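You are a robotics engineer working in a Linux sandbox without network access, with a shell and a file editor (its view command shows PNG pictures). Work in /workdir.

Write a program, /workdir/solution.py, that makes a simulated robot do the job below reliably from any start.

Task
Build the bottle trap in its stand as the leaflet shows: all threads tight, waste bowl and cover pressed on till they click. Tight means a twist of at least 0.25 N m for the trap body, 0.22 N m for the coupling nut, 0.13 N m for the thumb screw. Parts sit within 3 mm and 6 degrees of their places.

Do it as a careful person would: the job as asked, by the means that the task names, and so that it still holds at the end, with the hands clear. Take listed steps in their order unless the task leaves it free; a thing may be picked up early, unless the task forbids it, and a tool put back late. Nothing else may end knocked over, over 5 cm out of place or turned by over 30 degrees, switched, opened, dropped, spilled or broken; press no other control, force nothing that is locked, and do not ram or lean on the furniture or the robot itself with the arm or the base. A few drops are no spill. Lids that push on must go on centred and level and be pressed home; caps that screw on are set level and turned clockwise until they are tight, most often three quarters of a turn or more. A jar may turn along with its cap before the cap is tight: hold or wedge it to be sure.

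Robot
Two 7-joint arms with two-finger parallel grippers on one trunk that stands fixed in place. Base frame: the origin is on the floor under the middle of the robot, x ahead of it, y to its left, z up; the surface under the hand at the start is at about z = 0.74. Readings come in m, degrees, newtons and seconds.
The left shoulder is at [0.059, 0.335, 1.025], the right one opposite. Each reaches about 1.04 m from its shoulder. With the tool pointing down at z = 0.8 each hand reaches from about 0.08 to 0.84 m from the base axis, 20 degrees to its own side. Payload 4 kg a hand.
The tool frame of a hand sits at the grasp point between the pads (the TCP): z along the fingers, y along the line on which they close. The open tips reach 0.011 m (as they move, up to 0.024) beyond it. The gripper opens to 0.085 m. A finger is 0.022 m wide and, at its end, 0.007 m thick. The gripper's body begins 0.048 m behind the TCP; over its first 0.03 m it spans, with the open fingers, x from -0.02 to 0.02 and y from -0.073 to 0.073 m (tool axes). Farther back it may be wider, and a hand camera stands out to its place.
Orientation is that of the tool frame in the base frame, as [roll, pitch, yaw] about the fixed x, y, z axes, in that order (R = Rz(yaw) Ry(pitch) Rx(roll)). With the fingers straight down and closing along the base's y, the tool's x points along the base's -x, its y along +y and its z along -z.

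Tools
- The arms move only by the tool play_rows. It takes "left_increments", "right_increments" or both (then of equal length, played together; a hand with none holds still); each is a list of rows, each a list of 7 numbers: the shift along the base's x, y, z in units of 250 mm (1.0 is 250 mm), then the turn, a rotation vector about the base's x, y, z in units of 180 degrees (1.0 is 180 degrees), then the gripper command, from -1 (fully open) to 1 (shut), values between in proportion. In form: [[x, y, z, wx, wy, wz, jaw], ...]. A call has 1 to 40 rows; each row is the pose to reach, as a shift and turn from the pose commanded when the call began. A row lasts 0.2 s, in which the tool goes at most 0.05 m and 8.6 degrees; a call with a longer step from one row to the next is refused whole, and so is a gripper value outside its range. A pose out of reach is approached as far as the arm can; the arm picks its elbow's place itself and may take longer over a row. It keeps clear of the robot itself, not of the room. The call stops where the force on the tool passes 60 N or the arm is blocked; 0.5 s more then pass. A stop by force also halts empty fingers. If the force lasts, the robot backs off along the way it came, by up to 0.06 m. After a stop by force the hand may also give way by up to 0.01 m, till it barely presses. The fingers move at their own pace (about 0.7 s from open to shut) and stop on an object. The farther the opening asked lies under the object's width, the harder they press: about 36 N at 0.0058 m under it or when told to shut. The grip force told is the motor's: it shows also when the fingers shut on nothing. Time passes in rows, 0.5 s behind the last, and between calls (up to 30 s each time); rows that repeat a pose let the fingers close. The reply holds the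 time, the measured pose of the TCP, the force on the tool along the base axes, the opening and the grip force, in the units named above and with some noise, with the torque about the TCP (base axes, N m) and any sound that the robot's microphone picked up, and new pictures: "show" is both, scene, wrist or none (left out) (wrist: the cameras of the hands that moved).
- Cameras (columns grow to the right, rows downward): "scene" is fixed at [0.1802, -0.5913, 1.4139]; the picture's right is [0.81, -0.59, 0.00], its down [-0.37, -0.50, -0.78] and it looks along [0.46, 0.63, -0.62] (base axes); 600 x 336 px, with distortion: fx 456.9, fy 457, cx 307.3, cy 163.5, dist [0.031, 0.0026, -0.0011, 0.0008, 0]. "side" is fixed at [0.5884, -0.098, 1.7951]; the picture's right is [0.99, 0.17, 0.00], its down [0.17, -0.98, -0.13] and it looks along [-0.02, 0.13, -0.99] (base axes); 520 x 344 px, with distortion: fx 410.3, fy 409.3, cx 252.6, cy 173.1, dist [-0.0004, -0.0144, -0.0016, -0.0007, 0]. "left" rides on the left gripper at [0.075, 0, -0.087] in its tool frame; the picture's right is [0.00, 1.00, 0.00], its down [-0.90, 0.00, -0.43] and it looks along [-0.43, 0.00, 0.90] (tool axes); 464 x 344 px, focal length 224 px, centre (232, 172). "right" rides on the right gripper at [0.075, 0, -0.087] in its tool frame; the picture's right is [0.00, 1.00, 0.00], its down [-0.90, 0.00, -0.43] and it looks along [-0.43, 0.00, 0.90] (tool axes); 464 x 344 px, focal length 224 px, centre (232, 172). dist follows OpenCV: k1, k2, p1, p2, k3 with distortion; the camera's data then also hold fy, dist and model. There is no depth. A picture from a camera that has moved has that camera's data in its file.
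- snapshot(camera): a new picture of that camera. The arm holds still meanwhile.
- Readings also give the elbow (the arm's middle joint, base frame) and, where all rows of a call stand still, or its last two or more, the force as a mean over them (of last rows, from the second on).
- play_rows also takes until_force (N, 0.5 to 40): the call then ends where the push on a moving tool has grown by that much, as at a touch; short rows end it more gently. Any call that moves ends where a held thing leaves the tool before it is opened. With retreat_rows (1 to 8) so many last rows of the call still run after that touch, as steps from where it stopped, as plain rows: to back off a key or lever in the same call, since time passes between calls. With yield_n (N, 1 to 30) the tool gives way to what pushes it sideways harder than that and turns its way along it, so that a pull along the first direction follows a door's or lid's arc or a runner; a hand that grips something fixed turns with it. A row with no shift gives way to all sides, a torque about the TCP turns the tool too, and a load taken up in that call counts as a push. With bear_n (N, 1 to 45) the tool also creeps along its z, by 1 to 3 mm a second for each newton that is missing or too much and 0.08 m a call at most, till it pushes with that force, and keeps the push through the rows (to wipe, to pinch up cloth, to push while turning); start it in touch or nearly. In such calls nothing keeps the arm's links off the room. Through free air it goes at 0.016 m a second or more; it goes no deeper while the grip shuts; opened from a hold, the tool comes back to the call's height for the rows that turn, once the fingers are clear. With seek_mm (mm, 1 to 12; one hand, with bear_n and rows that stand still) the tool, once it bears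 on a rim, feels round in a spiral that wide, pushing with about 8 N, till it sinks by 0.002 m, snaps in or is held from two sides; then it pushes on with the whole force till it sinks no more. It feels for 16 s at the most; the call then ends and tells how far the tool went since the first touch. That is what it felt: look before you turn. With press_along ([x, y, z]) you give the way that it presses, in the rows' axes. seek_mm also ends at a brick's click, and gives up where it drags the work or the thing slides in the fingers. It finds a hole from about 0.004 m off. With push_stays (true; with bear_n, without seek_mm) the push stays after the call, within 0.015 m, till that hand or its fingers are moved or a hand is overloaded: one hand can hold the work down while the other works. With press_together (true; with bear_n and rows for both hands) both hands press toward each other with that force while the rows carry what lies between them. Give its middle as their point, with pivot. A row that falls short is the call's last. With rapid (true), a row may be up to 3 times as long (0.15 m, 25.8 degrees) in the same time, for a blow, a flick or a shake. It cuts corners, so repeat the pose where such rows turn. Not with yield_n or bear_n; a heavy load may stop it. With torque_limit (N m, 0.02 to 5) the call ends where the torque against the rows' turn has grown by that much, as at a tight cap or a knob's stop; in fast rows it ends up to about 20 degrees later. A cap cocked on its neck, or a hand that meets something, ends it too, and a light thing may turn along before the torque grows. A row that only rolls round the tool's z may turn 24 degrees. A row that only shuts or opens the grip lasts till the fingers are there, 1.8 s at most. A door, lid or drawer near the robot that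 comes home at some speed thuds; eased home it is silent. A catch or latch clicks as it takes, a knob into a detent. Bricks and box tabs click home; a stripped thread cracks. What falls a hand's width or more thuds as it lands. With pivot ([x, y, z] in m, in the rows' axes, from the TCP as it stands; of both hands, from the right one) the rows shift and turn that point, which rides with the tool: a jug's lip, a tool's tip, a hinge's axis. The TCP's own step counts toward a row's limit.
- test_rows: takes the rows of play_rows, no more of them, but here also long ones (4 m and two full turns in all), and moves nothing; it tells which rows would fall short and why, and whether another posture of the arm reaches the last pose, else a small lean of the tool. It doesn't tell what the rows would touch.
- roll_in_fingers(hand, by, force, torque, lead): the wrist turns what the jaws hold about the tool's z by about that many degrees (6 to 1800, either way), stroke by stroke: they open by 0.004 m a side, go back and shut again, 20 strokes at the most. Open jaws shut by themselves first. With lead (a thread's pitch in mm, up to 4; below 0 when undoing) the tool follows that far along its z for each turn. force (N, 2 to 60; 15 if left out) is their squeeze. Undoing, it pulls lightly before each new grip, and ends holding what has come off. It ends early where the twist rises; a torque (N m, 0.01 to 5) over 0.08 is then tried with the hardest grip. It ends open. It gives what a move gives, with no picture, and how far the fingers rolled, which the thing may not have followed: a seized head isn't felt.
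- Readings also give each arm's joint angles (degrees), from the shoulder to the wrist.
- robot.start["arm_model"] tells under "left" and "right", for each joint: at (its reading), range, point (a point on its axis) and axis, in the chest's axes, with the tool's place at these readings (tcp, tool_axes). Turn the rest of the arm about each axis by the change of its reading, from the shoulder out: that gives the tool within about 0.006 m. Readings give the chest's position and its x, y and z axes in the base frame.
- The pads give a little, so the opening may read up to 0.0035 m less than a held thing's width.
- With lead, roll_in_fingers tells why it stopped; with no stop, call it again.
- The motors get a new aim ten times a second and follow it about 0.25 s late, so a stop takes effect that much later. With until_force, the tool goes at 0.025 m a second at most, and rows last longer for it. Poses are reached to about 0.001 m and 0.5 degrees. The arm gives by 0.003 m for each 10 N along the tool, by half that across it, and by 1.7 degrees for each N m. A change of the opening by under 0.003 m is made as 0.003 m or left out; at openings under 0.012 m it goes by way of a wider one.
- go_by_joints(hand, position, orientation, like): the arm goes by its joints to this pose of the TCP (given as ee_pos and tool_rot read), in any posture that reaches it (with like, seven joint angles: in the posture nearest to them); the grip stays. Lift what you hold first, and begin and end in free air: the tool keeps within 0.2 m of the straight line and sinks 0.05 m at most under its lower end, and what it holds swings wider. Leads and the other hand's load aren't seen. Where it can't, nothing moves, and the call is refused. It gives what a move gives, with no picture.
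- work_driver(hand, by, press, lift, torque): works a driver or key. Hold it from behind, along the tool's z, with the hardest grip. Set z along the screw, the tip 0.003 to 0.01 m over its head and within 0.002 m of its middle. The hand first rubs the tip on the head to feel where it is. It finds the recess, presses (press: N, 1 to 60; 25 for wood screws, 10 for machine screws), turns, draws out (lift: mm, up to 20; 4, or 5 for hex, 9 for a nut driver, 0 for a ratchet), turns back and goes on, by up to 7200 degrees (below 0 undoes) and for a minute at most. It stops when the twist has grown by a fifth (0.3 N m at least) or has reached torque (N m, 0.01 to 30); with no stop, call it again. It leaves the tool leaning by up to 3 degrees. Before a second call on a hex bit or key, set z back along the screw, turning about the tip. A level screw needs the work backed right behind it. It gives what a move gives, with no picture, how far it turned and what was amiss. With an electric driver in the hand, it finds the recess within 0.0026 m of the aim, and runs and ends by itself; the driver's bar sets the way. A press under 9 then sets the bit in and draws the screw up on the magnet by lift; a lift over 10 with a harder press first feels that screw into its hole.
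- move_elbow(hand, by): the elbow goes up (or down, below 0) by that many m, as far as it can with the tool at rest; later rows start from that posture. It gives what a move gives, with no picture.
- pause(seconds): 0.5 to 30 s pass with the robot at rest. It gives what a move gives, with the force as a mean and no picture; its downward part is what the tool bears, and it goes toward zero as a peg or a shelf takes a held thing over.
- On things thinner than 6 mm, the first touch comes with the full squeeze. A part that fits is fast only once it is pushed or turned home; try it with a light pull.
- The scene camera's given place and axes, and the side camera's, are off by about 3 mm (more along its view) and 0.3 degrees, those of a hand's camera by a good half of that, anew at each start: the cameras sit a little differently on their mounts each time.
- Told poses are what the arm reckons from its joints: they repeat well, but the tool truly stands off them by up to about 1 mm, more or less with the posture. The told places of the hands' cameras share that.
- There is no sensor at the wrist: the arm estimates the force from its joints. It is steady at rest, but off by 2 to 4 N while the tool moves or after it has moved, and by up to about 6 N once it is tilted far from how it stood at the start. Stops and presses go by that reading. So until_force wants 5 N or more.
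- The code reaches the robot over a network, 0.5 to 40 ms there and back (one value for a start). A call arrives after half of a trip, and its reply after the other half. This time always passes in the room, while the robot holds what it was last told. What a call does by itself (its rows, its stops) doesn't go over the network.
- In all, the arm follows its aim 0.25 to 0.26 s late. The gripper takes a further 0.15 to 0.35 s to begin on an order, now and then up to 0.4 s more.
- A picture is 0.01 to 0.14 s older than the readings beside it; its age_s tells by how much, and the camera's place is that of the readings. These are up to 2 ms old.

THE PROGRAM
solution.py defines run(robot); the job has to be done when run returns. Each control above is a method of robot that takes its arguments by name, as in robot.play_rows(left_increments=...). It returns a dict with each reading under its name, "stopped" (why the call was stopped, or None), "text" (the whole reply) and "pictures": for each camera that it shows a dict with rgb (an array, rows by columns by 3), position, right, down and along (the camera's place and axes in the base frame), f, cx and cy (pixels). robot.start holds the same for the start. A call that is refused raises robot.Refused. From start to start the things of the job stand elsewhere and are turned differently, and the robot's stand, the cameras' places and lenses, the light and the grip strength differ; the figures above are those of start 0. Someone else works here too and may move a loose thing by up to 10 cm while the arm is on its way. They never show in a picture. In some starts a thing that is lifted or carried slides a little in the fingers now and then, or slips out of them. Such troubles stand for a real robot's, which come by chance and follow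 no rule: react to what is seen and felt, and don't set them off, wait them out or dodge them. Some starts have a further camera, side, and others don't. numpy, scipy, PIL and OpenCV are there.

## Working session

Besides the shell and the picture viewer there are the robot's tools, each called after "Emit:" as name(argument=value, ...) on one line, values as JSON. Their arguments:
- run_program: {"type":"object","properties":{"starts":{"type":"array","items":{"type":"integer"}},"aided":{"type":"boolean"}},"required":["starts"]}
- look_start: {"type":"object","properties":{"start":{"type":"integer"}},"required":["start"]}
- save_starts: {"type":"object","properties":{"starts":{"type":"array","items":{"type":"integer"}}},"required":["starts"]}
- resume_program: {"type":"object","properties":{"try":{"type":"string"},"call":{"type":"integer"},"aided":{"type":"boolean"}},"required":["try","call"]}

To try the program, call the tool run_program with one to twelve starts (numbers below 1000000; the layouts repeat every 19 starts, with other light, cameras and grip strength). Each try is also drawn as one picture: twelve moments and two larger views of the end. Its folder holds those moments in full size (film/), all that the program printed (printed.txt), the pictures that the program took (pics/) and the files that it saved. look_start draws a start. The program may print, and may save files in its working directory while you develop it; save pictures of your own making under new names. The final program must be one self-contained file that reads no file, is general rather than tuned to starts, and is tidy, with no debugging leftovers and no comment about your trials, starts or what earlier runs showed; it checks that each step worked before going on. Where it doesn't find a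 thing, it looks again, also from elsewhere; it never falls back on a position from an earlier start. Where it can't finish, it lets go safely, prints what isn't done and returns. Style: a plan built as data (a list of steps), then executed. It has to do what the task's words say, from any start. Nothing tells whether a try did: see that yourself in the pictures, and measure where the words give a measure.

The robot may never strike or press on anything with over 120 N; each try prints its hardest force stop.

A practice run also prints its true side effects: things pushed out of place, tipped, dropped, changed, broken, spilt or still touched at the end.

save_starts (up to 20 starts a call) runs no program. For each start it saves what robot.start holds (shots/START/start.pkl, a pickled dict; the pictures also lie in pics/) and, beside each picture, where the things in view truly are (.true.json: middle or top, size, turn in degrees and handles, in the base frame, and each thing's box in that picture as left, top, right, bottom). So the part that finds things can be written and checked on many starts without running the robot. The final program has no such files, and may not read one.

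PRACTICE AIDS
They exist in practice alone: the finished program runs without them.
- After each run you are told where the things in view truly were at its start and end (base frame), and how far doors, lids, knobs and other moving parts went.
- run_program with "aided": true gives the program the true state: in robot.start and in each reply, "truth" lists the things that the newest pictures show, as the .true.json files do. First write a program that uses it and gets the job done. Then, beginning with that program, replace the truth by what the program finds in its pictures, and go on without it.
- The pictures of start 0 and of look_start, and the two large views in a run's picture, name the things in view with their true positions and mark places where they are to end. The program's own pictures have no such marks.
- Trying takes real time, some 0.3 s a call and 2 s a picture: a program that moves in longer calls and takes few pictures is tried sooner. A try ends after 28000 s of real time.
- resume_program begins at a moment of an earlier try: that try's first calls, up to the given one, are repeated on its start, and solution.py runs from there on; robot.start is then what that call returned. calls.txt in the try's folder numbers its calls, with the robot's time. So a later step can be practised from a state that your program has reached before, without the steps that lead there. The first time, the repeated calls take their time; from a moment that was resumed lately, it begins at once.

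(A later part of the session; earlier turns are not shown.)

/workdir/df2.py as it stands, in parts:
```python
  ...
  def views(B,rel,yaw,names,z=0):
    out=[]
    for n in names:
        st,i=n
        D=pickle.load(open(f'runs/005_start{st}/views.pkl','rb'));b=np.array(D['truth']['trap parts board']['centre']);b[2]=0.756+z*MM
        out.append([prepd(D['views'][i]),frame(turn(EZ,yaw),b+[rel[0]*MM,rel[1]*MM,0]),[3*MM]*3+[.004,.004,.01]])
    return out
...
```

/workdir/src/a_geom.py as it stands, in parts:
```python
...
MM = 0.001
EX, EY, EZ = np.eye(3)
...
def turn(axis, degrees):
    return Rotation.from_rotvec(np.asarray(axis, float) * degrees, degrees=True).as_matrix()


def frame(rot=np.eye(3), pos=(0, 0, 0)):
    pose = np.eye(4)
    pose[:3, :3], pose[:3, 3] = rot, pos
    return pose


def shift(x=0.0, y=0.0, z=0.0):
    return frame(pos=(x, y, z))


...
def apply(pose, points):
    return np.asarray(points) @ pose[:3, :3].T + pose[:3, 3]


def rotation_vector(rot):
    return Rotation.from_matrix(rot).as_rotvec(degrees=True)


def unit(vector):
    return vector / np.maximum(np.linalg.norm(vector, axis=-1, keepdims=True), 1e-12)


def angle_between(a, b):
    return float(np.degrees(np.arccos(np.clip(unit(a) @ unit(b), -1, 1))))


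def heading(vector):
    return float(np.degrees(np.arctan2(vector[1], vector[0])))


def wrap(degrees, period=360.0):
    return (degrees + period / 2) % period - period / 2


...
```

```bash
cd /workdir; python3 -c "
import pickle,json
s=pickle.load(open('shots/7/start.pkl','rb'))
print(s.keys())
import pprint
pprint.pprint(s['arm_model'],width=200)
print(s['text'])
"; cat shots/7/pics/*side*.true.json 2>/dev/null | head -c 1200; ls shots/7/pics; cat geo.py mont.py show.py
```

```text
dict_keys(['stopped', 'text', 'clock', 'left_ee_pos', 'left_tool_rot', 'left_force', 'left_ft_torque', 'left_width', 'left_grasp_force', 'left_joint angles', 'left_elbow', 'right_ee_pos', 'right_tool_rot', 'right_force', 'right_ft_torque', 'right_width', 'right_grasp_force', 'right_joint angles', 'right_elbow', 'chest position', 'chest axes', 'pictures', 'arm_model'])
{'left': {'at': [-27.2, 17.85, -46.52, 81.68, 12.9, 85.92, 161.1],
          'axis': [[0.0, 0.0, -1.0], [-0.4571, 0.8894, 0.0], [0.2726, 0.1401, 0.9519], [0.2998, 0.9277, -0.2224], [0.9441, -0.3221, -0.0709], [0.3229, 0.9464, 0.0004], [0.0004, 0.0003, -1.0]],
          'point': [[0.06, 0.33, -0.1284], [0.0575, 0.3348, 0.0], [0.112, 0.3699, 0.2003], [0.1674, 0.3935, 0.4019], [0.3623, 0.3204, 0.3886], [0.4622, 0.2862, 0.3811], [0.4622, 0.286, 0.2136]],
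          'range': [[-175.0, 175.0], [-126.0, 126.0], [-175.0, 175.0], [2.0, 145.0], [-175.0, 175.0], [-117.0, 117.0], [-175.0, 175.0]],
          'slides': [False, False, False, False, False, False, False],
          'tcp': [0.4623, 0.2861, 0.0716],
          'tool_axes': [[-1.0, -0.001, -0.0004], [-0.001, 1.0, 0.0003], [0.0004, 0.0003, -1.0]]},
 'right': {'at': [-3.85, 31.71, -41.08, 77.37, 20.57, 78.25, 143.12],
           'axis': [[0.0, 0.0, 1.0], [0.0671, 0.9977, 0.0], [-0.5245, 0.0353, -0.8507], [-0.5072, 0.7896, 0.3455], [-0.782, -0.5901, 0.2006], [-0.6021, 0.7984, 0.0013], [-0.0017, -0.0029, 1.0]],
           'point': [[0.06, -0.33, -0.1284],
                     [0.0596, -0.3354, 0.0],
                     [0.1696, -0.3491, 0.179],
                     [0.2767, -0.3515, 0.3601],
                     [0.4364, -0.2235, 0.3205],
                     [0.5192, -0.1609, 0.2993],
                     [0.5193, -0.1602, 0.1318]],
           'range': [[-175.0, 175.0], [-126.0, 126.0], [-175.0, 175.0], [2.0, 145.0], [-175.0, 175.0], [-117.0, 117.0], [-175.0, 175.0]],
           'slides': [False, False, False, False, False, False, False],
           'tcp': [0.5196, -0.1598, -0.0102],
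           'tool_axes': [[-1.0, -0.0024, -0.0017], [-0.0024, 1.0, 0.0029], [0.0017, 0.0029, -1.0]]}}
clock: 0.0
left_ee_pos: [0.4621, 0.2862, 1.0965]
left_tool_rot: [-180.0, 0.0, -179.9]
left_force: [0.0, 0.0, 0.0]
left_ft_torque: [0.0, 0.0, 0.0]
left_width: 0.0852
left_grasp_force: 0.0
left_joint angles: [-27.2, 17.8, -46.5, 81.7, 12.9, 85.9, 161.1]
left_elbow: [0.1668, 0.394, 1.4268]
right_ee_pos: [0.5195, -0.1595, 1.0147]
right_tool_rot: [179.8, 0.1, -179.8]
right_force: [0.0, 0.0, 0.0]
right_ft_torque: [0.0, 0.0, 0.0]
right_width: 0.0852
right_grasp_force: 0.0
right_joint angles: [-3.8, 31.7, -41.1, 77.4, 20.6, 78.3, 143.1]
right_elbow: [0.277, -0.3511, 1.3851]
chest position: [0.0001, -0.0001, 1.0247]
chest axes: [[1.0, 0.0004, 0.0], [-0.0004, 1.0, 0.0], [0.0, 0.0, 1.0]]
{"time_s": 0.0, "things": [{"name": "trap cup", "centre": [0.461, 0.131, 0.785], "size": [0.059, 0.059, 0.058], "yaw": -90.0, "tilt": 0, "foot_top_z": [0.756, 0.814], "box": [204, 187, 226, 212]}, {"name": "hair sieve", "centre": [0.46, 0.032, 0.78], "size": [0.045, 0.045, 0.049], "yaw": -22.0, "tilt": 0, "foot_top_z": [0.756, 0.805], "box": [243, 186, 259, 206]}, {"name": "cup seal", "centre": [0.641, 0.131, 0.765], "size": [0.06, 0.06, 0.005], "yaw": -90.0, "tilt": 0, "foot_top_z": [0.763, 0.768], "box": [201, 134, 221, 153]}, {"name": "dip pipe", "centre": [0.551, 0.221, 0.819], "size": [0.039, 0.039, 0.127], "yaw": -90.0, "tilt": 0, "foot_top_z": [0.756, 0.883], "box": [170, 155, 187, 181]}, {"name": "pipe washer", "centre": [0.461, 0.221, 0.766], "size": [0.041, 0.041, 0.007], "yaw": -90.0, "tilt": 0, "foot_top_z": [0.763, 0.77], "box": [176, 197, 192, 212]}, {"name": "slip ring", "centre": [0.461, 0.306, 0.765], "size": [0.041, 0.041, 0.005], "yaw": -90.0, "tilt": 0, "foot_top_z": [0.763, 0.768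], "box": [146, 201, 161, 216]}, {"name": "waste gasket", "centre": [0.551, -0.129, 0.765], "size": [0.06, 0.06, 0.005], "yaw": -90.0, "tilt": 0, "foot_top_z": [0.763, 0.768], "box": [2000_left.json
000_left.png
000_left.true.json
000_right.json
000_right.png
000_right.true.json
000_scene.json
000_scene.png
000_scene.true.json
000_side.json
000_side.png
000_side.true.json
import numpy as np, json, cv2, pickle
def loadpic(path):
    d=json.load(open(path.replace('.png','.json')))
    d={k:(np.array(v) if isinstance(v,list) else v) for k,v in d.items()}
    d['rgb']=cv2.imread(path)[:,:,::-1].copy()
    return d
def ray(p,u,v):
    x=(u-p['cx'])/p['f'];y=(v-p['cy'])/p.get('fy',p['f'])
    if 'dist' in p:
        q=cv2.undistortPoints(np.array([[[x,y]]],float),np.eye(3),np.array(p['dist'],float))[0,0];x,y=q
    d=p['along']+x*p['right']+y*p['down']
    return d/np.linalg.norm(d)
def hit(p,u,v,z):
    d=ray(p,u,v);return p['position']+d*(z-p['position'][2])/d[2]
def proj(p,X):
    X=np.asarray(X,float)-p['position']
    z=X@p['along'];x=X@p['right']/z;y=X@p['down']/z
    if 'dist' in p:
        k1,k2,p1,p2,k3=p['dist'];r2=x*x+y*y;g=1+k1*r2+k2*r2*r2+k3*r2**3
        x,y=x*g+2*p1*x*y+p2*(r2+2*x*x),y*g+p1*(r2+2*y*y)+2*p2*x*y
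    return np.stack([p['cx']+p['f']*x,p['cy']+p.get('fy',p['f'])*y],-1)
def tri(obs):
    A=np.zeros((3,3));b=np.zeros(3)
    for p,u,v in obs:
        d=ray(p,u,v);M=np.eye(3)-np.outer(d,d);A+=M;b+=M@p['position']
    return np.linalg.solve(A,b)
import sys,cv2,numpy as np,glob,os
def mont(files,out,cols=3,scale=1.4,rot=False,crop=None):
    ims=[]
    for f in files:
        im=cv2.imread(f)
        if crop: im=im[crop[1]:crop[3],crop[0]:crop[2]]
        if rot: im=im[::-1,::-1].copy()
        im=cv2.resize(im,None,fx=scale,fy=scale,interpolation=cv2.INTER_CUBIC)
        cv2.putText(im,os.path.basename(f)[:-4],(3,16),0,0.55,(0,255,255),2)
        ims.append(im)
    h=max(i.shape[0] for i in ims);w=max(i.shape[1] for i in ims)
    ims=[cv2.copyMakeBorder(i,0,h-i.shape[0],0,w-i.shape[1],0) for i in ims]
    while len(ims)%cols: ims.append(np.zeros_like(ims[0]))
    cv2.imwrite(out,np.vstack([np.hstack(ims[i:i+cols]) for i in range(0,len(ims),cols)]))
import sys,re,glob
d=sorted(glob.glob('runs/*'))[-1] if len(sys.argv)<2 else sys.argv[1]
t=open(d+'/printed.txt').read()
t=re.sub(r'\n    (trap |waste |pipe |slip |fibre |hair |cup |dip |coupling |thumb )',' | ',t)
t=t.replace('the commanded pose now lies on the row\'s line, as far along as the tool got','').replace('the force on the tool changed by as much as was asked','FORCE').replace(' tilt 0','')
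print(t)
```

View /workdir/start0/pics/000_scene.png

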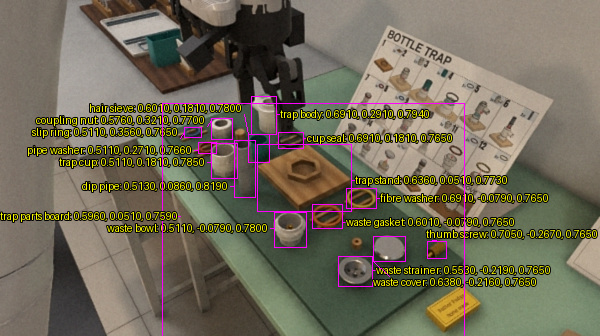

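```bash
cd /workdir; cat > v/m1.py <<'E'
import pickle,cv2,numpy as np
ims=[]
for s in (0,2,8):
    d=pickle.load(open(f'runs/005_start{s}/views.pkl','rb'))
    for i in (2,3,8):
        v=d['views'][i];ims.append(v['pic']['rgb'][::-1,::-1,::-1])
        print(s,i,v['side'],v['tag'],np.round(v['p'],3),np.round(v['pic']['position'],3),np.round(v['pic']['along'],2))
cv2.imwrite('v/a.png',np.vstack([np.hstack(ims[i:i+3]) for i in range(0,9,3)]))
print(d['views'][2]['pic'].keys())
E
python3 v/m1.py; cat tab.py
```

```text
0 2 left survey [0.576 0.271 1.019] [0.507 0.245 1.107] [ 0.4   0.15 -0.9 ]
0 3 left cal [0.586 0.171 0.951] [0.512 0.17  1.038] [ 0.43  0.   -0.9 ]
0 8 right survey [ 0.576 -0.169  1.02 ] [ 0.505 -0.143  1.107] [ 0.4  -0.15 -0.9 ]
2 2 left survey [0.526 0.27  1.02 ] [0.454 0.244 1.107] [ 0.4   0.15 -0.9 ]
2 3 left cal [0.536 0.172 0.951] [0.46  0.172 1.037] [ 0.43 -0.   -0.9 ]
2 8 right survey [ 0.527 -0.168  1.019] [ 0.457 -0.142  1.106] [ 0.4  -0.15 -0.9 ]
8 2 left survey [0.626 0.12  1.021] [0.558 0.094 1.108] [ 0.4   0.15 -0.9 ]
8 3 left cal [0.636 0.022 0.949] [0.563 0.022 1.036] [ 0.43 -0.   -0.9 ]
8 8 right survey [ 0.626 -0.318  1.018] [ 0.556 -0.292  1.106] [ 0.4  -0.15 -0.9 ]
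dict_keys(['position', 'right', 'down', 'along', 'f', 'cx', 'cy', 'age_s', 'rgb'])
import json,glob,numpy as np,pickle
T={}
for s in range(19):
    d={}
    for f in glob.glob(f'shots/{s}/pics/*.true.json'):
        for t in json.load(open(f))['things']:
            d[t['name']]=t
    T[s]=d
allnames=set(n for d in T.values() for n in d)
for s in range(19):
    st=pickle.load(open(f'shots/{s}/start.pkl','rb'))
    b=T[s].get('trap parts board',{})
    c=T[s].get('trap stand',{})
    print(s,b.get('centre'),b.get('yaw'),c.get('centre'),c.get('yaw'),st['left_ee_pos'],st['right_ee_pos'],list(st['pictures']))
for n in sorted(allnames):
    print(n)
    for s in range(19):
        if n not in T[s]: print('  ',s,'--');continue
        t=T[s][n];b=T[s].get('trap parts board')
        if b is None: continue
        a=np.radians(b['yaw']+90);R=np.array([[np.cos(a),np.sin(a)],[-np.sin(a),np.cos(a)]])
        rel=R@(np.array(t['centre'][:2])-b['centre'][:2])
        print('  ',s,np.round(rel*1000).astype(int),'y',round(t['yaw']),'t',t['tilt'],np.round((np.array(t['foot_top_z'])-b['foot_top_z'][0]-0.016)*1000).astype(int),end=' |')
        if s%4==3: print()
    print()
```

View /workdir/v/a.png

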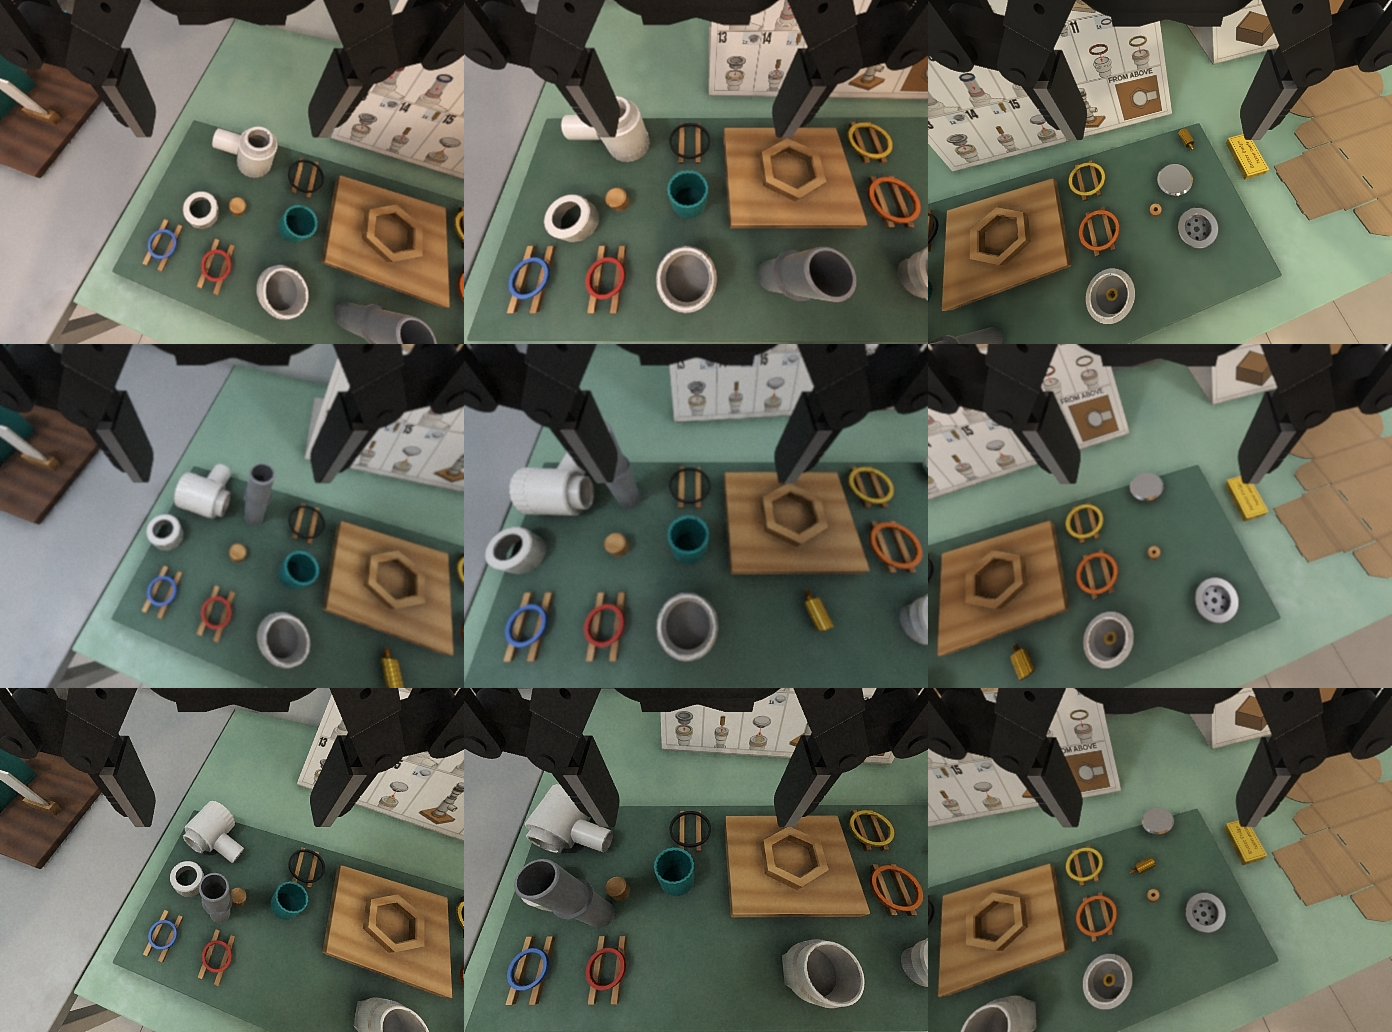

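```bash
cd /workdir; python3 tab.py > v/tab.txt; head -19 v/tab.txt | cut -c1-110; python3 - <<'E'
import json,glob,numpy as np
T={}
for s in range(19):
    d={}
    for f in glob.glob(f'shots/{s}/pics/*.true.json'):
        for t in json.load(open(f))['things']: d[t['name']]=t
    b=np.array(d['trap parts board']['centre'][:2]) if 'trap parts board' in d else None
    print(s,end=' ')
    for n,k in (('trap cup','cup'),('hair sieve','sv'),('trap body','body'),('dip pipe','pipe'),('coupling nut','nut'),('waste bowl','bowl'),('waste strainer','str'),('thumb screw','scr'),('waste cover','cov')):
        if n in d:
            r=np.round((np.array(d[n]['centre'][:2])-b)*1000).astype(int)
            print(f"{k}({r[0]},{r[1]}{'' if d[n]['tilt']<5 else ',y%d'%d[n]['yaw']})",end=' ')
    print()
E
```

```text
0 [0.596, 0.051, 0.759] -90.0 [0.636, 0.051, 0.773] -90.0 [0.502, 0.2084, 1.0545] [0.4378, -0.1426, 1.1023] ['
1 [0.546, 0.001, 0.759] -90.0 [0.586, 0.001, 0.773] -90.0 [0.4283, 0.1675, 1.0973] [0.5247, -0.1405, 1.0025] [
2 [0.546, 0.051, 0.759] -90.0 [0.586, 0.051, 0.773] -90.0 [0.4658, 0.2798, 1.0294] [0.5354, -0.0915, 1.0109] [
3 [0.596, -0.049, 0.759] -90.0 [0.636, -0.049, 0.773] -90.0 [0.4302, 0.1617, 1.0541] [0.5175, -0.1633, 1.0004]
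4 [0.596, -0.049, 0.759] -90.0 [0.636, -0.049, 0.773] -90.0 [0.5064, 0.1962, 1.0417] [0.4937, -0.2276, 1.0308]
5 [0.596, -0.049, 0.759] -90.0 None None [0.5089, 0.192, 1.0191] [0.4691, -0.2748, 1.0056] ['scene', 'right', 
6 [0.546, 0.051, 0.759] -90.0 [0.586, 0.051, 0.773] -90.0 [0.511, 0.348, 1.0254] [0.533, -0.1049, 1.0018] ['sc
7 [0.546, 0.001, 0.759] -90.0 [0.586, 0.001, 0.773] -90.0 [0.4621, 0.2862, 1.0965] [0.5195, -0.1595, 1.0147] [
8 [0.646, -0.099, 0.759] -90.0 [0.686, -0.099, 0.773] -90.0 [0.442, 0.1256, 1.0661] [0.4948, -0.2254, 1.0373] 
9 [0.546, 0.001, 0.759] -90.0 [0.586, 0.001, 0.773] -90.0 [0.4955, 0.2238, 1.0581] [0.5291, -0.1226, 1.02] ['s
10 [0.596, 0.051, 0.759] -90.0 [0.636, 0.051, 0.773] -90.0 [0.4738, 0.2657, 1.0195] [0.4279, -0.1691, 1.0917] 
11 [0.596, -0.049, 0.759] -90.0 [0.636, -0.049, 0.773] -90.0 [0.4814, 0.2522, 1.055] [0.4311, -0.1593, 1.0642]
12 [0.546, 0.001, 0.759] -90.0 [0.586, 0.001, 0.773] -90.0 [0.4695, 0.2731, 1.0179] [0.5212, -0.1557, 1.0067] 
13 [0.546, 0.001, 0.759] -90.0 [0.586, 0.001, 0.773] -90.0 [0.4066, 0.2129, 1.0962] [0.5077, -0.1942, 1.0207] 
14 [0.546, 0.001, 0.759] -90.0 [0.586, 0.001, 0.773] -90.0 [0.4797, 0.2553, 1.0367] [0.5153, -0.1723, 1.0187] 
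15 [0.546, -0.049, 0.759] -90.0 [0.586, -0.049, 0.773] -90.0 [0.5162, 0.1703, 1.0259] [0.4222, -0.182, 1.1011]
16 [0.546, 0.051, 0.759] -90.0 [0.586, 0.051, 0.773] -90.0 [0.4695, 0.2721, 1.0827] [0.4514, -0.089, 1.09] ['s
17 [0.546, -0.049, 0.759] -90.0 [0.586, -0.049, 0.773] -90.0 [0.4127, 0.2025, 1.105] [0.5117, -0.183, 1.0427] 
18 [0.546, -0.049, 0.759] -90.0 [0.586, -0.049, 0.773] -90.0 [0.4248, 0.1761, 1.0651] [0.4307, -0.1612, 1.0691
0 cup(-85,130) sv(5,130) body(95,240) pipe(-83,35) nut(-20,270) bowl(-85,-130) str(-43,-270) scr(109,-318,y-179) cov(42,-267) 
1 cup(-87,-12) sv(-55,116) body(95,240) pipe(1,254) nut(95,338) bowl(-85,-130) str(-59,-257) scr(116,-207,y86) cov(86,-295) 
2 cup(-85,130) sv(5,130) body(91,301,y-2) pipe(77,216) nut(-3,340) bowl(-85,-130) str(-90,-279) scr(-69,-12,y21) cov(121,-247) 
3 cup(-85,130) sv(-10,159) body(83,238,y-93) pipe(5,220) nut(90,348) bowl(89,-294) str(-70,-216) scr(-66,-104,y-88) cov(-59,-316) 
4 cup(-85,130) sv(5,130) body(97,290,y77) pipe(5,220) nut(-1,349) bowl(108,-214) str(84,-315) scr(44,-201,y5) cov(-86,-24) 
5 cup(-86,-117) sv(114,333) body(152,212,y-180) pipe(29,252) nut(-73,129) bowl(-89,-37) str(-85,-220) scr(-35,-277,y-47) cov(92,-258) 
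6 cup(-76,57) sv(-61,127) body(132,281,y-40) pipe(5,220) nut(-1,290) bowl(-85,-130) str(-93,-313) scr(-63,-72,y23) cov(106,-257) 
7 cup(-85,130) sv(-86,31) body(95,240) pipe(5,220) nut(-2,334) bowl(-85,-130) str(-68,-286) scr(-54,-204,y-143) cov(44,-211) 
8 cup(-89,0) sv(20,147) body(88,288,y-107) pipe(-25,239) nut(5,305) bowl(-85,-130) str(-47,-284) scr(58,-218,y70) cov(132,-273) 
9 cup(-85,130) sv(-92,33) body(95,240) pipe(84,333) nut(5,305) bowl(-87,-88) str(-69,-218) scr(40,-303,y-118) cov(106,-280) 
10 cup(-79,76) sv(5,130) body(119,258,y63) pipe(5,220) nut(-19,333) bowl(-85,-130) str(-91,-274) scr(10,-322,y38) cov(127,-306) 
11 cup(-85,130) sv(-83,40) body(99,236,y175) pipe(123,308) nut(-9,298) bowl(100,-314) str(-82,-286) scr(41,-186,y30) cov(95,-220) 
12 cup(-84,18) sv(-2,177) body(95,240) pipe(0,274) nut(31,350) bowl(9,-310) str(-87,-141) scr(-85,-278,y-174) cov(130,-280) 
13 cup(-11,135) sv(-67,-104) body(102,244,y-43) pipe(-7,260) nut(-87,9) bowl(-58,-314) str(-85,-220) scr(86,-283,y-109) cov(95,-220) 
14 cup(-92,96) sv(5,130) body(136,348,y21) pipe(73,226) nut(11,346) bowl(-85,-130) str(129,-226) scr(-55,-286,y-33) cov(13,-316) 
15 cup(-85,130) sv(-1,165) body(98,257,y67) pipe(-92,12) nut(5,305) bowl(-88,-89) str(-56,-310) scr(-29,-243,y56) cov(78,-268) 
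16 cup(-85,130) sv(5,130) body(121,258,y4) pipe(86,345) nut(25,349) bowl(-64,-303) str(-88,-23) scr(-88,-233,y78) cov(132,-247) 
17 cup(-85,130) sv(-92,22) body(147,297,y-43) pipe(5,220) nut(17,138) bowl(2,-215) str(-85,-220) scr(54,-304,y-27) cov(124,-238) 
18 cup(-91,114) sv(-9,157) body(94,241,y-126) pipe(-18,242) nut(65,348) bowl(-94,-8) str(-85,-220) scr(-90,-151,y23) cov(4,-278) 
```

```bash
cd /workdir; cat > src/d_arm.py <<'E'
# ---------------------------------------------------------------- arms

class Trouble(Exception):
    """Something did not go as planned; the step may be tried again."""


FULL_OPENING = 0.085
DOWN = np.diag([-1.0, 1.0, -1.0])


def tip_reach(opening):
    """How far the finger tips reach beyond the tool's origin at this opening."""
    sine = 0.643 - (FULL_OPENING - opening) / 2 / 0.05715
    return 0.011 + 0.05715 * (np.sqrt(1 - sine ** 2) - 0.766)


def tool_rotation(yaw, pitch=0.0):
    """Fingers down, camera opposite to the yaw heading; the pitch swings the fingers toward that heading."""
    return turn(EZ, yaw) @ turn(EY, -pitch) @ DOWN


def turned_about(pose, point, rot):
    return frame(rot, point - rot @ point) @ pose


def blend(start, end, share):
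    rot = Rotation.from_rotvec(rotation_vector(end[:3, :3] @ start[:3, :3].T) * share, degrees=True).as_matrix()
    return frame(rot @ start[:3, :3], start[:3, 3] + share * (end[:3, 3] - start[:3, 3]))


def gap(a, b):
    """Distance and angle between two poses."""
    return np.linalg.norm(a[:3, 3] - b[:3, 3]), np.linalg.norm(rotation_vector(a[:3, :3] @ b[:3, :3].T))


class Arm:
    """One arm: its readings, a model of its reach with the elbow up, and its moves."""

    ROLL_LIMIT, BEND_RANGE = 150.0, (28.0, 112.0)

    def __init__(self, robot, side):
        self.robot, self.side = robot, side
        start, model = robot.start, robot.start["arm_model"][side]
        chest = frame(np.transpose(start["chest axes"]), start["chest position"])
        joints = apply(chest, [model["point"][i] for i in (1, 3, 5)] + [model["tcp"]])
        self.shoulder, self.outward = joints[0], np.sign(joints[0][1])
        self.upper, self.fore, self.hand = np.linalg.norm(np.diff(joints, axis=0), axis=1)
        self.longest = self.upper + self.fore - 8 * MM
        self.roll_sign = np.sign(np.dot(model["axis"][6], model["tool_axes"][2]))
        self.read(start)
        self.aim, self.opening = self.pose, FULL_OPENING

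    def read(self, reply):
        value = {key[len(self.side) + 1:]: np.array(v) for key, v in reply.items() if key.startswith(self.side)}
        self.pose = frame(Rotation.from_euler("xyz", value["tool_rot"], degrees=True).as_matrix(), value["ee_pos"])
        self.force, self.torque, self.joints = value["force"], value["ft_torque"], value["joint angles"]
        self.width, self.squeeze = float(value["width"]), float(value["grasp_force"])
        self.reply = reply

    def posture(self, pose):
        """Distance from shoulder to wrist, and the wrist's bend and roll, at this pose."""
        axis = pose[:3, 2]
        span = pose[:3, 3] - self.hand * axis - self.shoulder
        stretch, along = np.linalg.norm(span), unit(span)
        foot = min((self.upper ** 2 - self.fore ** 2 + stretch ** 2) / (2 * stretch), self.upper)
        way = EZ + 0.25 * self.outward * EY
        forearm = span - foot * along - np.sqrt(self.upper ** 2 - foot ** 2) * unit(way - (way @ along) * along)
        return stretch, angle_between(forearm, axis), -heading(forearm @ pose[:3, :2])

    def reaches(self, pose, spare=0.0):
        stretch, bend, roll = self.posture(pose)
        return (0.33 < stretch <= self.longest - spare and abs(roll) < self.ROLL_LIMIT
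                and self.BEND_RANGE[0] < bend < self.BEND_RANGE[1])

    def leaned(self, pose, pivot=None):
        """The pose, leaned about the pivot by as little as brings it within reach."""
        pivot = pose[:3, 3] if pivot is None else pivot
        hinge = unit(np.cross(pivot - self.shoulder, EZ))
        for _ in range(40):
            excess = self.posture(pose)[0] - self.longest
            if excess <= 0:
                break
            pose = turned_about(pose, pivot, turn(hinge, np.degrees(excess / self.hand) + 0.02))
        return pose

    def rows(self, start, poses):
        jaw, spin = 1 - 2 * self.opening / FULL_OPENING, np.zeros(3)
        for pose in poses:
            short = rotation_vector(pose[:3, :3] @ start[:3, :3].T)
            spin = min(short, short - 360 * unit(short), key=lambda option: np.linalg.norm(option - spin))
            yield [*((pose[:3, 3] - start[:3, 3]) / 0.25).tolist(), *(spin / 180).tolist(), float(jaw)]

    def play(self, poses, **options):
        """Goes through the poses, one a row; returns why it stopped early, or None."""
        for first in range(0, len(poses), 36):
            batch = poses[first:first + 36]
            self.read(self.robot.play_rows(**{self.side + "_increments": list(self.rows(self.aim, batch))}, **options))
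            stopped = self.reply["stopped"]
            self.aim = self.pose if stopped else batch[-1]
            if stopped:
                return stopped
        return None

    def follow(self, poses):
        """Goes through the poses in free air and checks that the hand arrives."""
        stopped = self.play(poses) if poses else None
        distance, angle = gap(self.pose, self.aim)
        if stopped or distance > 4 * MM or angle > 2.5:
            self.aim = self.pose
            raise Trouble(f"the {self.side} hand did not arrive ({stopped or 'it fell short'})")

    def line(self, start, end, step=0.04):
        distance, angle = gap(start, end)
        count = int(np.ceil(max(distance / step, angle / 8, 1)))
        return [blend(start, end, (i + 1) / count) for i in range(count)]

    def swing(self, start, end):
        """A straight path on which the wrist rolls the way that keeps it off its stop."""
        now = self.roll_sign * self.joints[6]
        first, last = now + wrap(self.posture(start)[2] - now), self.posture(end)[2]
        level = start.copy()
        level[:3, 3] = end[:3, 3]
        hinge = np.cross(start[:3, 2], end[:3, 2])
        level[:3, :3] = turn(unit(hinge), angle_between(start[:3, 2], end[:3, 2])) @ start[:3, :3]
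        count, path = int(max(gap(start, level)[0] / 0.04, (gap(start, level)[1] + abs(last - first)) / 7.5)) + 1, []
        for share in np.arange(1, count) / count:
            pose = self.leaned(blend(start, level, share))
            path.append(pose @ frame(turn(EZ, first + share * (last - first) - self.posture(pose)[2])))
        return [pose for a, b in zip([start] + path, path + [end]) for pose in self.line(a, b, 0.048)]

    def move(self, goal, step=0.04):
        self.follow(self.line(self.aim, goal, step))

    def set_opening(self, opening):
        self.opening = float(np.clip(opening, 0, FULL_OPENING))
        return self.play([self.aim])
E
cat > dev.py <<'E'


# ---- dev helpers
import pickle
np.set_printoptions(suppress=True,precision=3,linewidth=220)
TRUTH={}
def seen(o):
    for t in o.get('truth') or []: TRUTH[t['name']]=t
    return o
def info(A,tag=''):
    t=A.reply['text'];snd=[l for l in t.split('\n') if not l.startswith(('clock','left','right','chest'))]
    E=np.array(A.reply[A.side+'_elbow'])-A.shoulder;W=A.pose[:3,3]-A.hand*A.pose[:3,2]-A.shoulder;u=unit(W);up=unit(EZ-u[2]*u);sw=np.degrees(np.arctan2(E@np.cross(up,u),E@up))*A.outward
    st,b,r=A.posture(A.pose)
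    print(tag,A.side[0],np.round(A.pose[:3,3]*1000,1),'F',A.force,'T',A.torque,'w %.1f g %.0f'%(A.width*1000,A.squeeze),'q567',A.joints[4:],'model %.3f %.0f %.0f sw %.0f'%(st,b,r*A.roll_sign,sw),*[x[:150] for x in snd])
def tr(robot,*names,cam='scene'):
    seen(robot.snapshot(camera=cam))
    for n in names:
        t=TRUTH.get(n)
        if t: print('   ',n,t['centre'],'yaw',t['yaw'],'tilt',t['tilt'],t['foot_top_z'])
def resumed(robot):
    if 'arm_model' not in robot.start:
        o=robot.pause(seconds=0.5);o['arm_model']=ARM_MODEL;robot.start.update(o)
    L,R=Arm(robot,'left'),Arm(robot,'right')
    for A in (L,R): A.opening=0 if A.squeeze>10 else A.width
    return L,R
E
python3 - <<'E'
import pickle
s=pickle.load(open('/workdir/shots/7/start.pkl','rb'))
open('/workdir/dev.py','a').write('ARM_MODEL='+repr(s['arm_model'])+'\n')
E
cat > mk2.sh <<'E'
#!/bin/bash
(cat src/a_geom.py; echo; echo; cat src/d_arm.py dev.py "$1") > solution.py
E
chmod +x mk2.sh
cat > e7.py <<'E'
def run(robot):
    L,R=resumed(robot);T=TRUTH;B=0.756
    tr(robot,'waste strainer');S=np.array(T['waste strainer']['centre'][:2]);info(R);info(L)
    R.play([shift(z=0.0075)@R.aim]);R.aim=R.pose;R.set_opening(0.03);R.move(frame(R.aim[:3,:3],[*S,1.0133]));info(R)
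    Rh=tool_rotation(-90,90);print(Rh[:,2],Rh[:,0])
    hold=frame(Rh,np.array([*S,0.954])-Rh[:,2]*0.008);print(L.posture(hold))
    L.opening=0.075
    path=L.swing(L.aim,shift(z=0.05)@hold@shift(z=-0.12))
    for i in range(0,len(path),6): L.follow(path[i:i+6]);info(L,'sw')
    L.move(hold@shift(z=-0.08));robot.snapshot(camera='left')
    L.move(hold,0.02);robot.snapshot(camera='left');info(L,'before');L.set_opening(0);info(L,'hold');R.set_opening(0)
    for i in range(24):
        g=turned_about(R.aim,R.aim[:3,3],turn(EZ,-4));R.play([g]*3);L.read(R.reply);print('t',i,R.torque,L.torque,R.force,[l for l in R.reply['text'].split('\n') if 'heard' in l])
        if i%4==3: tr(robot,'thumb screw','waste bowl')
    R.set_opening(0.03);L.read(R.reply);print('open',R.torque,L.torque);R.move(shift(z=0.05)@R.aim);L.set_opening(0.075);L.move(hold@shift(z=-0.12));L.move(shift(z=0.08)@L.aim)
    path=L.swing(L.aim,frame(tool_rotation(30),[0.42,0.36,1.1]))
    for i in range(0,len(path),6): L.follow(path[i:i+6]);info(L,'back')
    tr(robot,'waste cover','thumb screw','waste bowl','waste strainer');C=T['waste cover']['centre'][:2]
    R.opening=0.07;g=frame(tool_rotation(0),[*C,B+0.009+tip_reach(0.058)])
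    R.follow(R.swing(R.aim,frame(g[:3,:3],[*C,1.07])));info(R);R.move(shift(z=0.03)@g);R.move(g,0.015);R.set_opening(0);info(R,'pick');R.move(frame(g[:3,:3],[*C,1.06]))
    S=np.array(T['thumb screw']['centre'][:2]);g=frame(g[:3,:3],[*S,0.989+0.009+tip_reach(0.058)])
    R.move(frame(g[:3,:3],[*S,1.06]));R.move(shift(z=0.02)@g);robot.snapshot(camera='right')
    R.play(R.line(R.aim,shift(z=-0.006)@g,0.002),until_force=6);info(R,'touch');tr(robot,'waste cover')
    for i in range(12):
        R.play([shift(z=-0.002)@R.aim]*3);info(R,'press')
        if 'snap' in R.reply['text'] or 'click' in R.reply['text']: break
    tr(robot,'waste cover');R.play([shift(z=-0.001)@R.pose]*2);R.set_opening(0.075);R.move(shift(z=0.05)@R.aim);robot.snapshot(camera='right');tr(robot,'waste cover','thumb screw')
E
./mk2.sh e7.py; python3 -c "import solution"
```

```text
(no output)
```

Emit:
resume_program(try="017_start7", call=470, aided=true)

```text
start 7: the program ran to its end; ended at 710 s after 83 calls; force stops 0; side effects: none; picture: runs/019_start7/film.png
truly, at the start (base frame, m): trap cup middle [0.461, 0.131, 0.785], turned -90.0 degrees; hair sieve middle [0.46, 0.032, 0.78], turned -22.0 degrees; cup seal middle [0.641, 0.131, 0.765], turned -90.0 degrees; dip pipe middle [0.551, 0.221, 0.819], turned -90.0 degrees; pipe washer middle [0.461, 0.221, 0.766], turned -90.0 degrees; slip ring middle [0.461, 0.306, 0.765], turned -90.0 degrees; waste gasket middle [0.551, -0.129, 0.765], turned -90.0 degrees; fibre washer middle [0.641, -0.129, 0.765], turned -90.0 degrees; waste strainer middle [0.478, -0.285, 0.765], turned -161.0 degrees; trap body middle [0.641, 0.241, 0.794], turned 90.0 degrees; coupling nut middle [0.544, 0.335, 0.77], turned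 14.0 degrees; waste bowl middle [0.461, -0.129, 0.78], turned -90.0 degrees; thumb screw middle [0.492, -0.203, 0.765], turned -143.0 degrees; waste cover middle [0.59, -0.21, 0.765], turned 71.0 degrees; trap stand middle [0.586, 0.001, 0.773], turned -90.0 degrees; trap parts board middle [0.546, 0.001, 0.759], turned -90.0 degrees
truly, at the end (base frame, m): trap cup middle [0.587, 0.001, 0.805], turned -92.0 degrees; cup seal middle [0.587, 0.001, 0.818], turned -92.0 degrees; dip pipe middle [0.587, 0.001, 0.888], turned -144.0 degrees; waste gasket middle [0.587, 0.001, 0.976], turned -8.0 degrees; fibre washer middle [0.587, 0.002, 0.981], turned -11.0 degrees; waste strainer middle [0.587, 0.001, 0.976], turned -85.0 degrees; trap body middle [0.568, -0.007, 0.859], turned -158.0 degrees; coupling nut middle [0.587, 0.001, 0.904], turned 101.0 degrees; waste bowl middle [0.587, 0.001, 0.958], turned -7.0 degrees; thumb screw middle [0.587, 0.001, 0.979], turned -29.0 degrees; waste cover middle [0.587, 0.001, 0.999], turned 72.0 degrees; trap stand middle [0.587, 0.001, 0.773], turned -90.0 degrees; trap parts board middle [0.546, 0.001, 0.759], turned -90.0 degrees; leaflet middle [0.862, -0.068, 0.873], turned -92.0 degrees
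truly, parts that move: brown mailer left inner wall turns from 90 (shut) to 0 (open) degrees: 0 at the start, 0 to 0 on the way, 0 at the end
 0 q567 [-31.4  85.4  94. ] model 0.536 78 78 sw -3
back l [ 448.3  321.7 1088.8] F [-0.5 -1.4  1.8] T [ 0.4  -0.07  0.07] w 75.2 g 0 q567 [-15.7  84.1 124.7] model 0.537 82 108 sw -1
back l [ 420.2  359.5 1099.6] F [-0.8 -2.4  0.2] T [ 0.37 -0.18  0.11] w 75.2 g 0 q567 [  0.   84.  154.8] model 0.529 86 138 sw 1
    waste cover [0.59, -0.21, 0.765] yaw 71.0 tilt 0 [0.756, 0.775]
    thumb screw [0.587, 0.001, 0.979] yaw -29.0 tilt 0 [0.958, 1.001]
    waste bowl [0.587, 0.001, 0.958] yaw -7.0 tilt 0 [0.934, 0.982]
    waste strainer [0.587, 0.001, 0.976] yaw -85.0 tilt 0 [0.967, 0.986]
 r [ 590.3 -210.2 1068.7] F [ 2.5 -0.6 -1. ] T [ 0.22  0.3  -0.14] w 70.4 g 0 q567 [ 36.8  97.5 144.9] model 0.651 92 158 sw 45
pick r [ 589.8 -210.4  784.1] F [ 1.8 -0.2 -1. ] T [ 0.13  0.19 -0.22] w 57.6 g 36 q567 [ 50.3  61.8 130.9] model 0.551 50 152 sw 43
touch r [ 587.2    1.4 1018.8] F [ 2.  -1.  -0.2] T [ 0.29  0.24 -0.22] w 57.6 g 36 q567 [ 42.1  99.5 131.1] model 0.696 95 142 sw 48 stopped in row 14 (right hand): the force on the tool changed by as much as was asked; the commanded pose now lies on the row's line, as far along as 
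    waste cover [0.588, 0.002, 1.001] yaw 71.0 tilt 1 [0.991, 1.011]
press r [ 587.1    1.5 1018.7] F [ 1.9 -1.   2.2] T [ 0.3   0.25 -0.25] w 57.6 g 36 q567 [ 42.   99.3 131.1] model 0.696 94 142 sw 48
press r [ 587.     1.7 1018.5] F [ 2.  -0.7  5.2] T [ 0.3   0.32 -0.26] w 57.6 g 36 q567 [ 41.9  99.1 131. ] model 0.695 94 142 sw 48
press r [ 587.5    1.5 1018.4] F [ 1.2 -0.6  7.9] T [ 0.34  0.27 -0.26] w 57.6 g 36 q567 [ 41.9  98.9 131. ] model 0.695 94 142 sw 48
press r [ 587.4    1.9 1018.4] F [ 1.1 -0.9 10.9] T [ 0.28  0.28 -0.25] w 57.6 g 36 q567 [ 41.9  98.7 130.8] model 0.694 94 142 sw 48
press r [ 587.5    1.6 1018.3] F [ 0.8 -0.5 14. ] T [ 0.23  0.21 -0.24] w 57.6 g 36 q567 [ 41.9  98.4 130.8] model 0.694 93 142 sw 48
press r [ 587.     1.7 1018.5] F [ 2.4 -0.9 14.8] T [ 0.29  0.32 -0.19] w 57.6 g 36 q567 [ 41.8  98.2 130.6] model 0.693 93 142 sw 48
press r [ 587.1    1.6 1018.4] F [ 2.3 -0.8 17.2] T [ 0.23  0.34 -0.12] w 57.6 g 36 q567 [ 41.9  98.  130.5] model 0.692 93 142 sw 48
press r [ 587.4    1.7 1017.4] F [ 1.1 -2.  18.5] T [ 0.34  0.2  -0.09] w 57.6 g 36 q567 [ 42.   98.2 130.9] model 0.693 93 142 sw 48 heard: snap
    waste cover [0.588, 0.002, 0.999] yaw 72.0 tilt 0 [0.989, 1.009]
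    waste cover [0.587, 0.001, 0.999] yaw 72.0 tilt 0 [0.99, 1.009]
    thumb screw [0.587, 0.001, 0.979] yaw -29.0 tilt 0 [0.958, 1.001]
```

```bash
cd /workdir; head -62 runs/019_start7/printed.txt | cut -c1-200
```

```text
    waste strainer [0.587, 0.001, 0.976] yaw -80.0 tilt 0 [0.967, 0.986]
 r [ 587.2    1.  1013.3] F [ 1.1 -1.2 10.1] T [ 0.06  0.11 -0.11] w 18.0 g 36 q567 [ 40.4  97.1 131.7] model 0.691 92 143 sw 47
 l [ 420.   379.8 1100. ] F [-0.8 -1.4  0.7] T [ 0.19 -0.12  0.13] w 66.4 g 0 q567 [ -1.1  83.8 175.2] model 0.530 86 157 sw -2
 r [ 587.     0.6 1012.5] F [ 2.3 -0.8  0.3] T [ 0.2   0.21 -0.12] w 30.4 g 0 q567 [ 40.3  98.  132.1] model 0.693 93 143 sw 46
[ 0. -1. -0.] [-0.  0. -1.]
(np.float64(0.5345453348265661), 77.99426956710019, -31.084411461537833)
sw l [ 445.8  341.1 1085.3] F [-1.7 -0.1  2. ] T [ 0.07 -0.1   0.21] w 75.6 g 0 q567 [-16.1  84.6 145.3] model 0.536 82 126 sw -4
sw l [ 471.7  302.4 1070.3] F [-1.8  0.3  2.7] T [ 0.22 -0.18  0.24] w 75.6 g 0 q567 [-31.   86.  114.7] model 0.535 79 96 sw -6
sw l [ 497.8  263.7 1055.8] F [-1.7  1.5  2.9] T [ 0.15 -0.05  0.3 ] w 75.6 g 0 q567 [-46.3  89.7  84.2] model 0.530 76 67 sw -10
sw l [ 523.4  225.3 1040.7] F [-2.3  0.   3.6] T [ 0.55 -0.12  0.38] w 75.6 g 0 q567 [-59.6  94.3  51.1] model 0.525 76 36 sw -13
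sw l [ 548.6  186.7 1025.6] F [-2.   0.2  5.5] T [ 0.73 -0.02  0.36] w 75.6 g 0 q567 [-72.2  99.7  17. ] model 0.524 78 6 sw -15
sw l [ 574.4  148.1 1012.3] F [-2.2  1.8  6.7] T [0.98 0.11 0.48] w 75.6 g 0 q567 [-81.7 102.7 -18.4] model 0.532 83 -24 sw -11
sw l [ 586.9  129.3 1003.5] F [-2.   1.   5.9] T [0.99 0.11 0.39] w 75.6 g 0 q567 [-84.8 102.5 -35.1] model 0.540 86 -39 sw -6
before l [587.    8.4 953.6] F [-2.   1.6  6.6] T [1.05 0.16 0.45] w 75.6 g 0 q567 [-93.1  92.3 -30. ] model 0.535 78 -31 sw -3
hold l [587.1   8.6 953.8] F [-1.9  1.7  6.8] T [1.06 0.17 0.44] w 51.2 g 36 q567 [-93.1  92.3 -30. ] model 0.535 78 -31 sw -3
t 0 [0.3  0.37 0.  ] [1.01 0.18 0.36] [ 3.1 -1.6 -0.4] []
t 1 [ 0.32  0.07 -0.12] [1.04 0.17 0.38] [ 1.1 -0.8 -1.3] []
t 2 [ 0.14  0.19 -0.16] [1.02 0.17 0.36] [ 1.8 -0.7 -2. ] []
t 3 [ 0.02  0.15 -0.13] [1.1  0.18 0.4 ] [ 2.3  0.6 -1.5] []
    thumb screw [0.587, 0.001, 0.979] yaw 7.0 tilt 0 [0.958, 1.001]
    waste bowl [0.587, 0.001, 0.958] yaw -7.0 tilt 0 [0.934, 0.982]
t 4 [ 0.29  0.33 -0.04] [1.01 0.2  0.34] [ 2.5 -1.2 -1.7] []
t 5 [ 0.26  0.08 -0.11] [1.11 0.15 0.42] [ 1.8  0.  -0.4] []
t 6 [ 0.04  0.37 -0.21] [1.24 0.12 0.35] [ 3.1 -0.3 -0.4] []
t 7 [ 0.22  0.38 -0.08] [1.13 0.12 0.35] [ 3.1 -1.7 -2.3] []
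    thumb screw [0.587, 0.001, 0.979] yaw -7.0 tilt 0 [0.958, 1.001]
    waste bowl [0.587, 0.001, 0.958] yaw -7.0 tilt 0 [0.934, 0.982]
t 8 [ 0.24  0.1  -0.08] [1.13 0.13 0.39] [ 2.1 -0.8 -1.3] []
t 9 [ 0.16  0.31 -0.13] [1.13 0.13 0.38] [ 2.9 -0.9 -1.1] []
t 10 [ 0.45  0.42 -0.03] [1.08 0.15 0.34] [ 3.4 -2.5 -0.7] []
t 11 [ 0.14  0.19 -0.12] [1.16 0.14 0.39] [ 1.8 -0.8 -0.9] []
    thumb screw [0.587, 0.001, 0.979] yaw -13.0 tilt 0 [0.958, 1.001]
    waste bowl [0.587, 0.001, 0.958] yaw -8.0 tilt 0 [0.934, 0.982]
t 12 [ 0.26  0.37 -0.08] [1.1  0.14 0.35] [ 2.3 -1.6 -0.8] []
t 13 [ 0.08  0.27 -0.02] [1.21 0.1  0.41] [ 2.3 -0.2 -0.1] []
t 14 [0.11 0.26 0.01] [1.13 0.09 0.35] [ 1.9 -1.1 -1.4] []
t 15 [0.1  0.08 0.01] [1.08 0.09 0.32] [ 1.4 -0.9 -0.1] []
    thumb screw [0.587, 0.001, 0.979] yaw -25.0 tilt 0 [0.958, 1.001]
    waste bowl [0.587, 0.001, 0.958] yaw -8.0 tilt 0 [0.934, 0.982]
t 16 [ 0.31  0.25 -0.11] [1.06 0.09 0.37] [ 2.3 -0.3 -1.6] []
t 17 [0.48 0.18 0.01] [1.06 0.06 0.39] [ 1.4 -2.4 -2.2] []
t 18 [ 0.03  0.22 -0.06] [1.11 0.09 0.45] [ 2.7 -0.4 -1. ] []
t 19 [ 0.11  0.18 -0.05] [ 1.07 -0.02  0.46] [ 1.6 -0.7 -0.9] []
    thumb screw [0.587, 0.001, 0.979] yaw -27.0 tilt 0 [0.958, 1.001]
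    waste bowl [0.587, 0.001, 0.958] yaw -7.0 tilt 0 [0.934, 0.982]
t 20 [0.13 0.28 0.06] [1.07 0.03 0.45] [ 2.  -1.1 -1.8] []
t 21 [ 0.17  0.35 -0.02] [1.04 0.01 0.41] [ 2.4  0.  -0.7] []
t 22 [0.04 0.37 0.  ] [1.1  0.07 0.36] [ 2.9  0.7 -2. ] []
t 23 [0.26 0.1  0.  ] [1.08 0.05 0.39] [ 1.1 -1.2 -0.8] []
    thumb screw [0.587, 0.001, 0.979] yaw -29.0 tilt 0 [0.958, 1.001]
    waste bowl [0.587, 0.001, 0.958] yaw -8.0 tilt 0 [0.934, 0.982]
open [ 0.2   0.1  -0.16] [1.06 0.07 0.51]
back l [ 559.8  167.3 1045.1] F [-1.7 -0.9  5.6] T [ 0.85 -0.02  0.41] w 75.2 g 0 q567 [-73.9  97.4  -4.2] model 0.527 80 -12 sw -8
back l [ 531.5  205.5 1055.9] F [-2.1  0.4  4.3] T [ 0.66 -0.04  0.37] w 75.2 g 0 q567 [-61.   92.5  29.6] model 0.527 77 18 sw -8
back l [ 503.8  245.  1067. ] F [-2.5 -0.7  2.6] T [ 0.49 -0.2   0.27] w 75.2 g 0 q567 [-46.7  88.2  62.4] model 0.532 77 48 sw -5
back l [ 475.3  282.6 1077.8] F [-0.9 -1.8  3.2] T [ 0.5  -0.08  0.13] w 75.2 g 0 q567 [-31.4  85.4  94. ] model 0.536 78 78 sw -3
back l [ 448.3  321.7 1088.8] F [-0.5 -1.4  1.8] T [ 0.4  -0.07  0.07] w 75.2 g 0 q567 [-15.7  84.1 124.7] model 0.537 82 108 sw -1
back l [ 420.2  359.5 1099.6] F [-0.8 -2.4  0.2] T [ 0.37 -0.18  0.11] w 75.2 g 0 q567 [  0.   84.  154.8] model 0.529 86 138 sw 1
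    waste cover [0.59, -0.21, 0.765] yaw 71.0 tilt 0 [0.756, 0.775]
    thumb screw [0.587, 0.001, 0.979] yaw -29.0 tilt 0 [0.958, 1.001]
    waste bowl [0.587, 0.001, 0.958] yaw -7.0 tilt 0 [0.934, 0.982]
    waste strainer [0.587, 0.001, 0.976] yaw -85.0 tilt 0 [0.967, 0.986]
```

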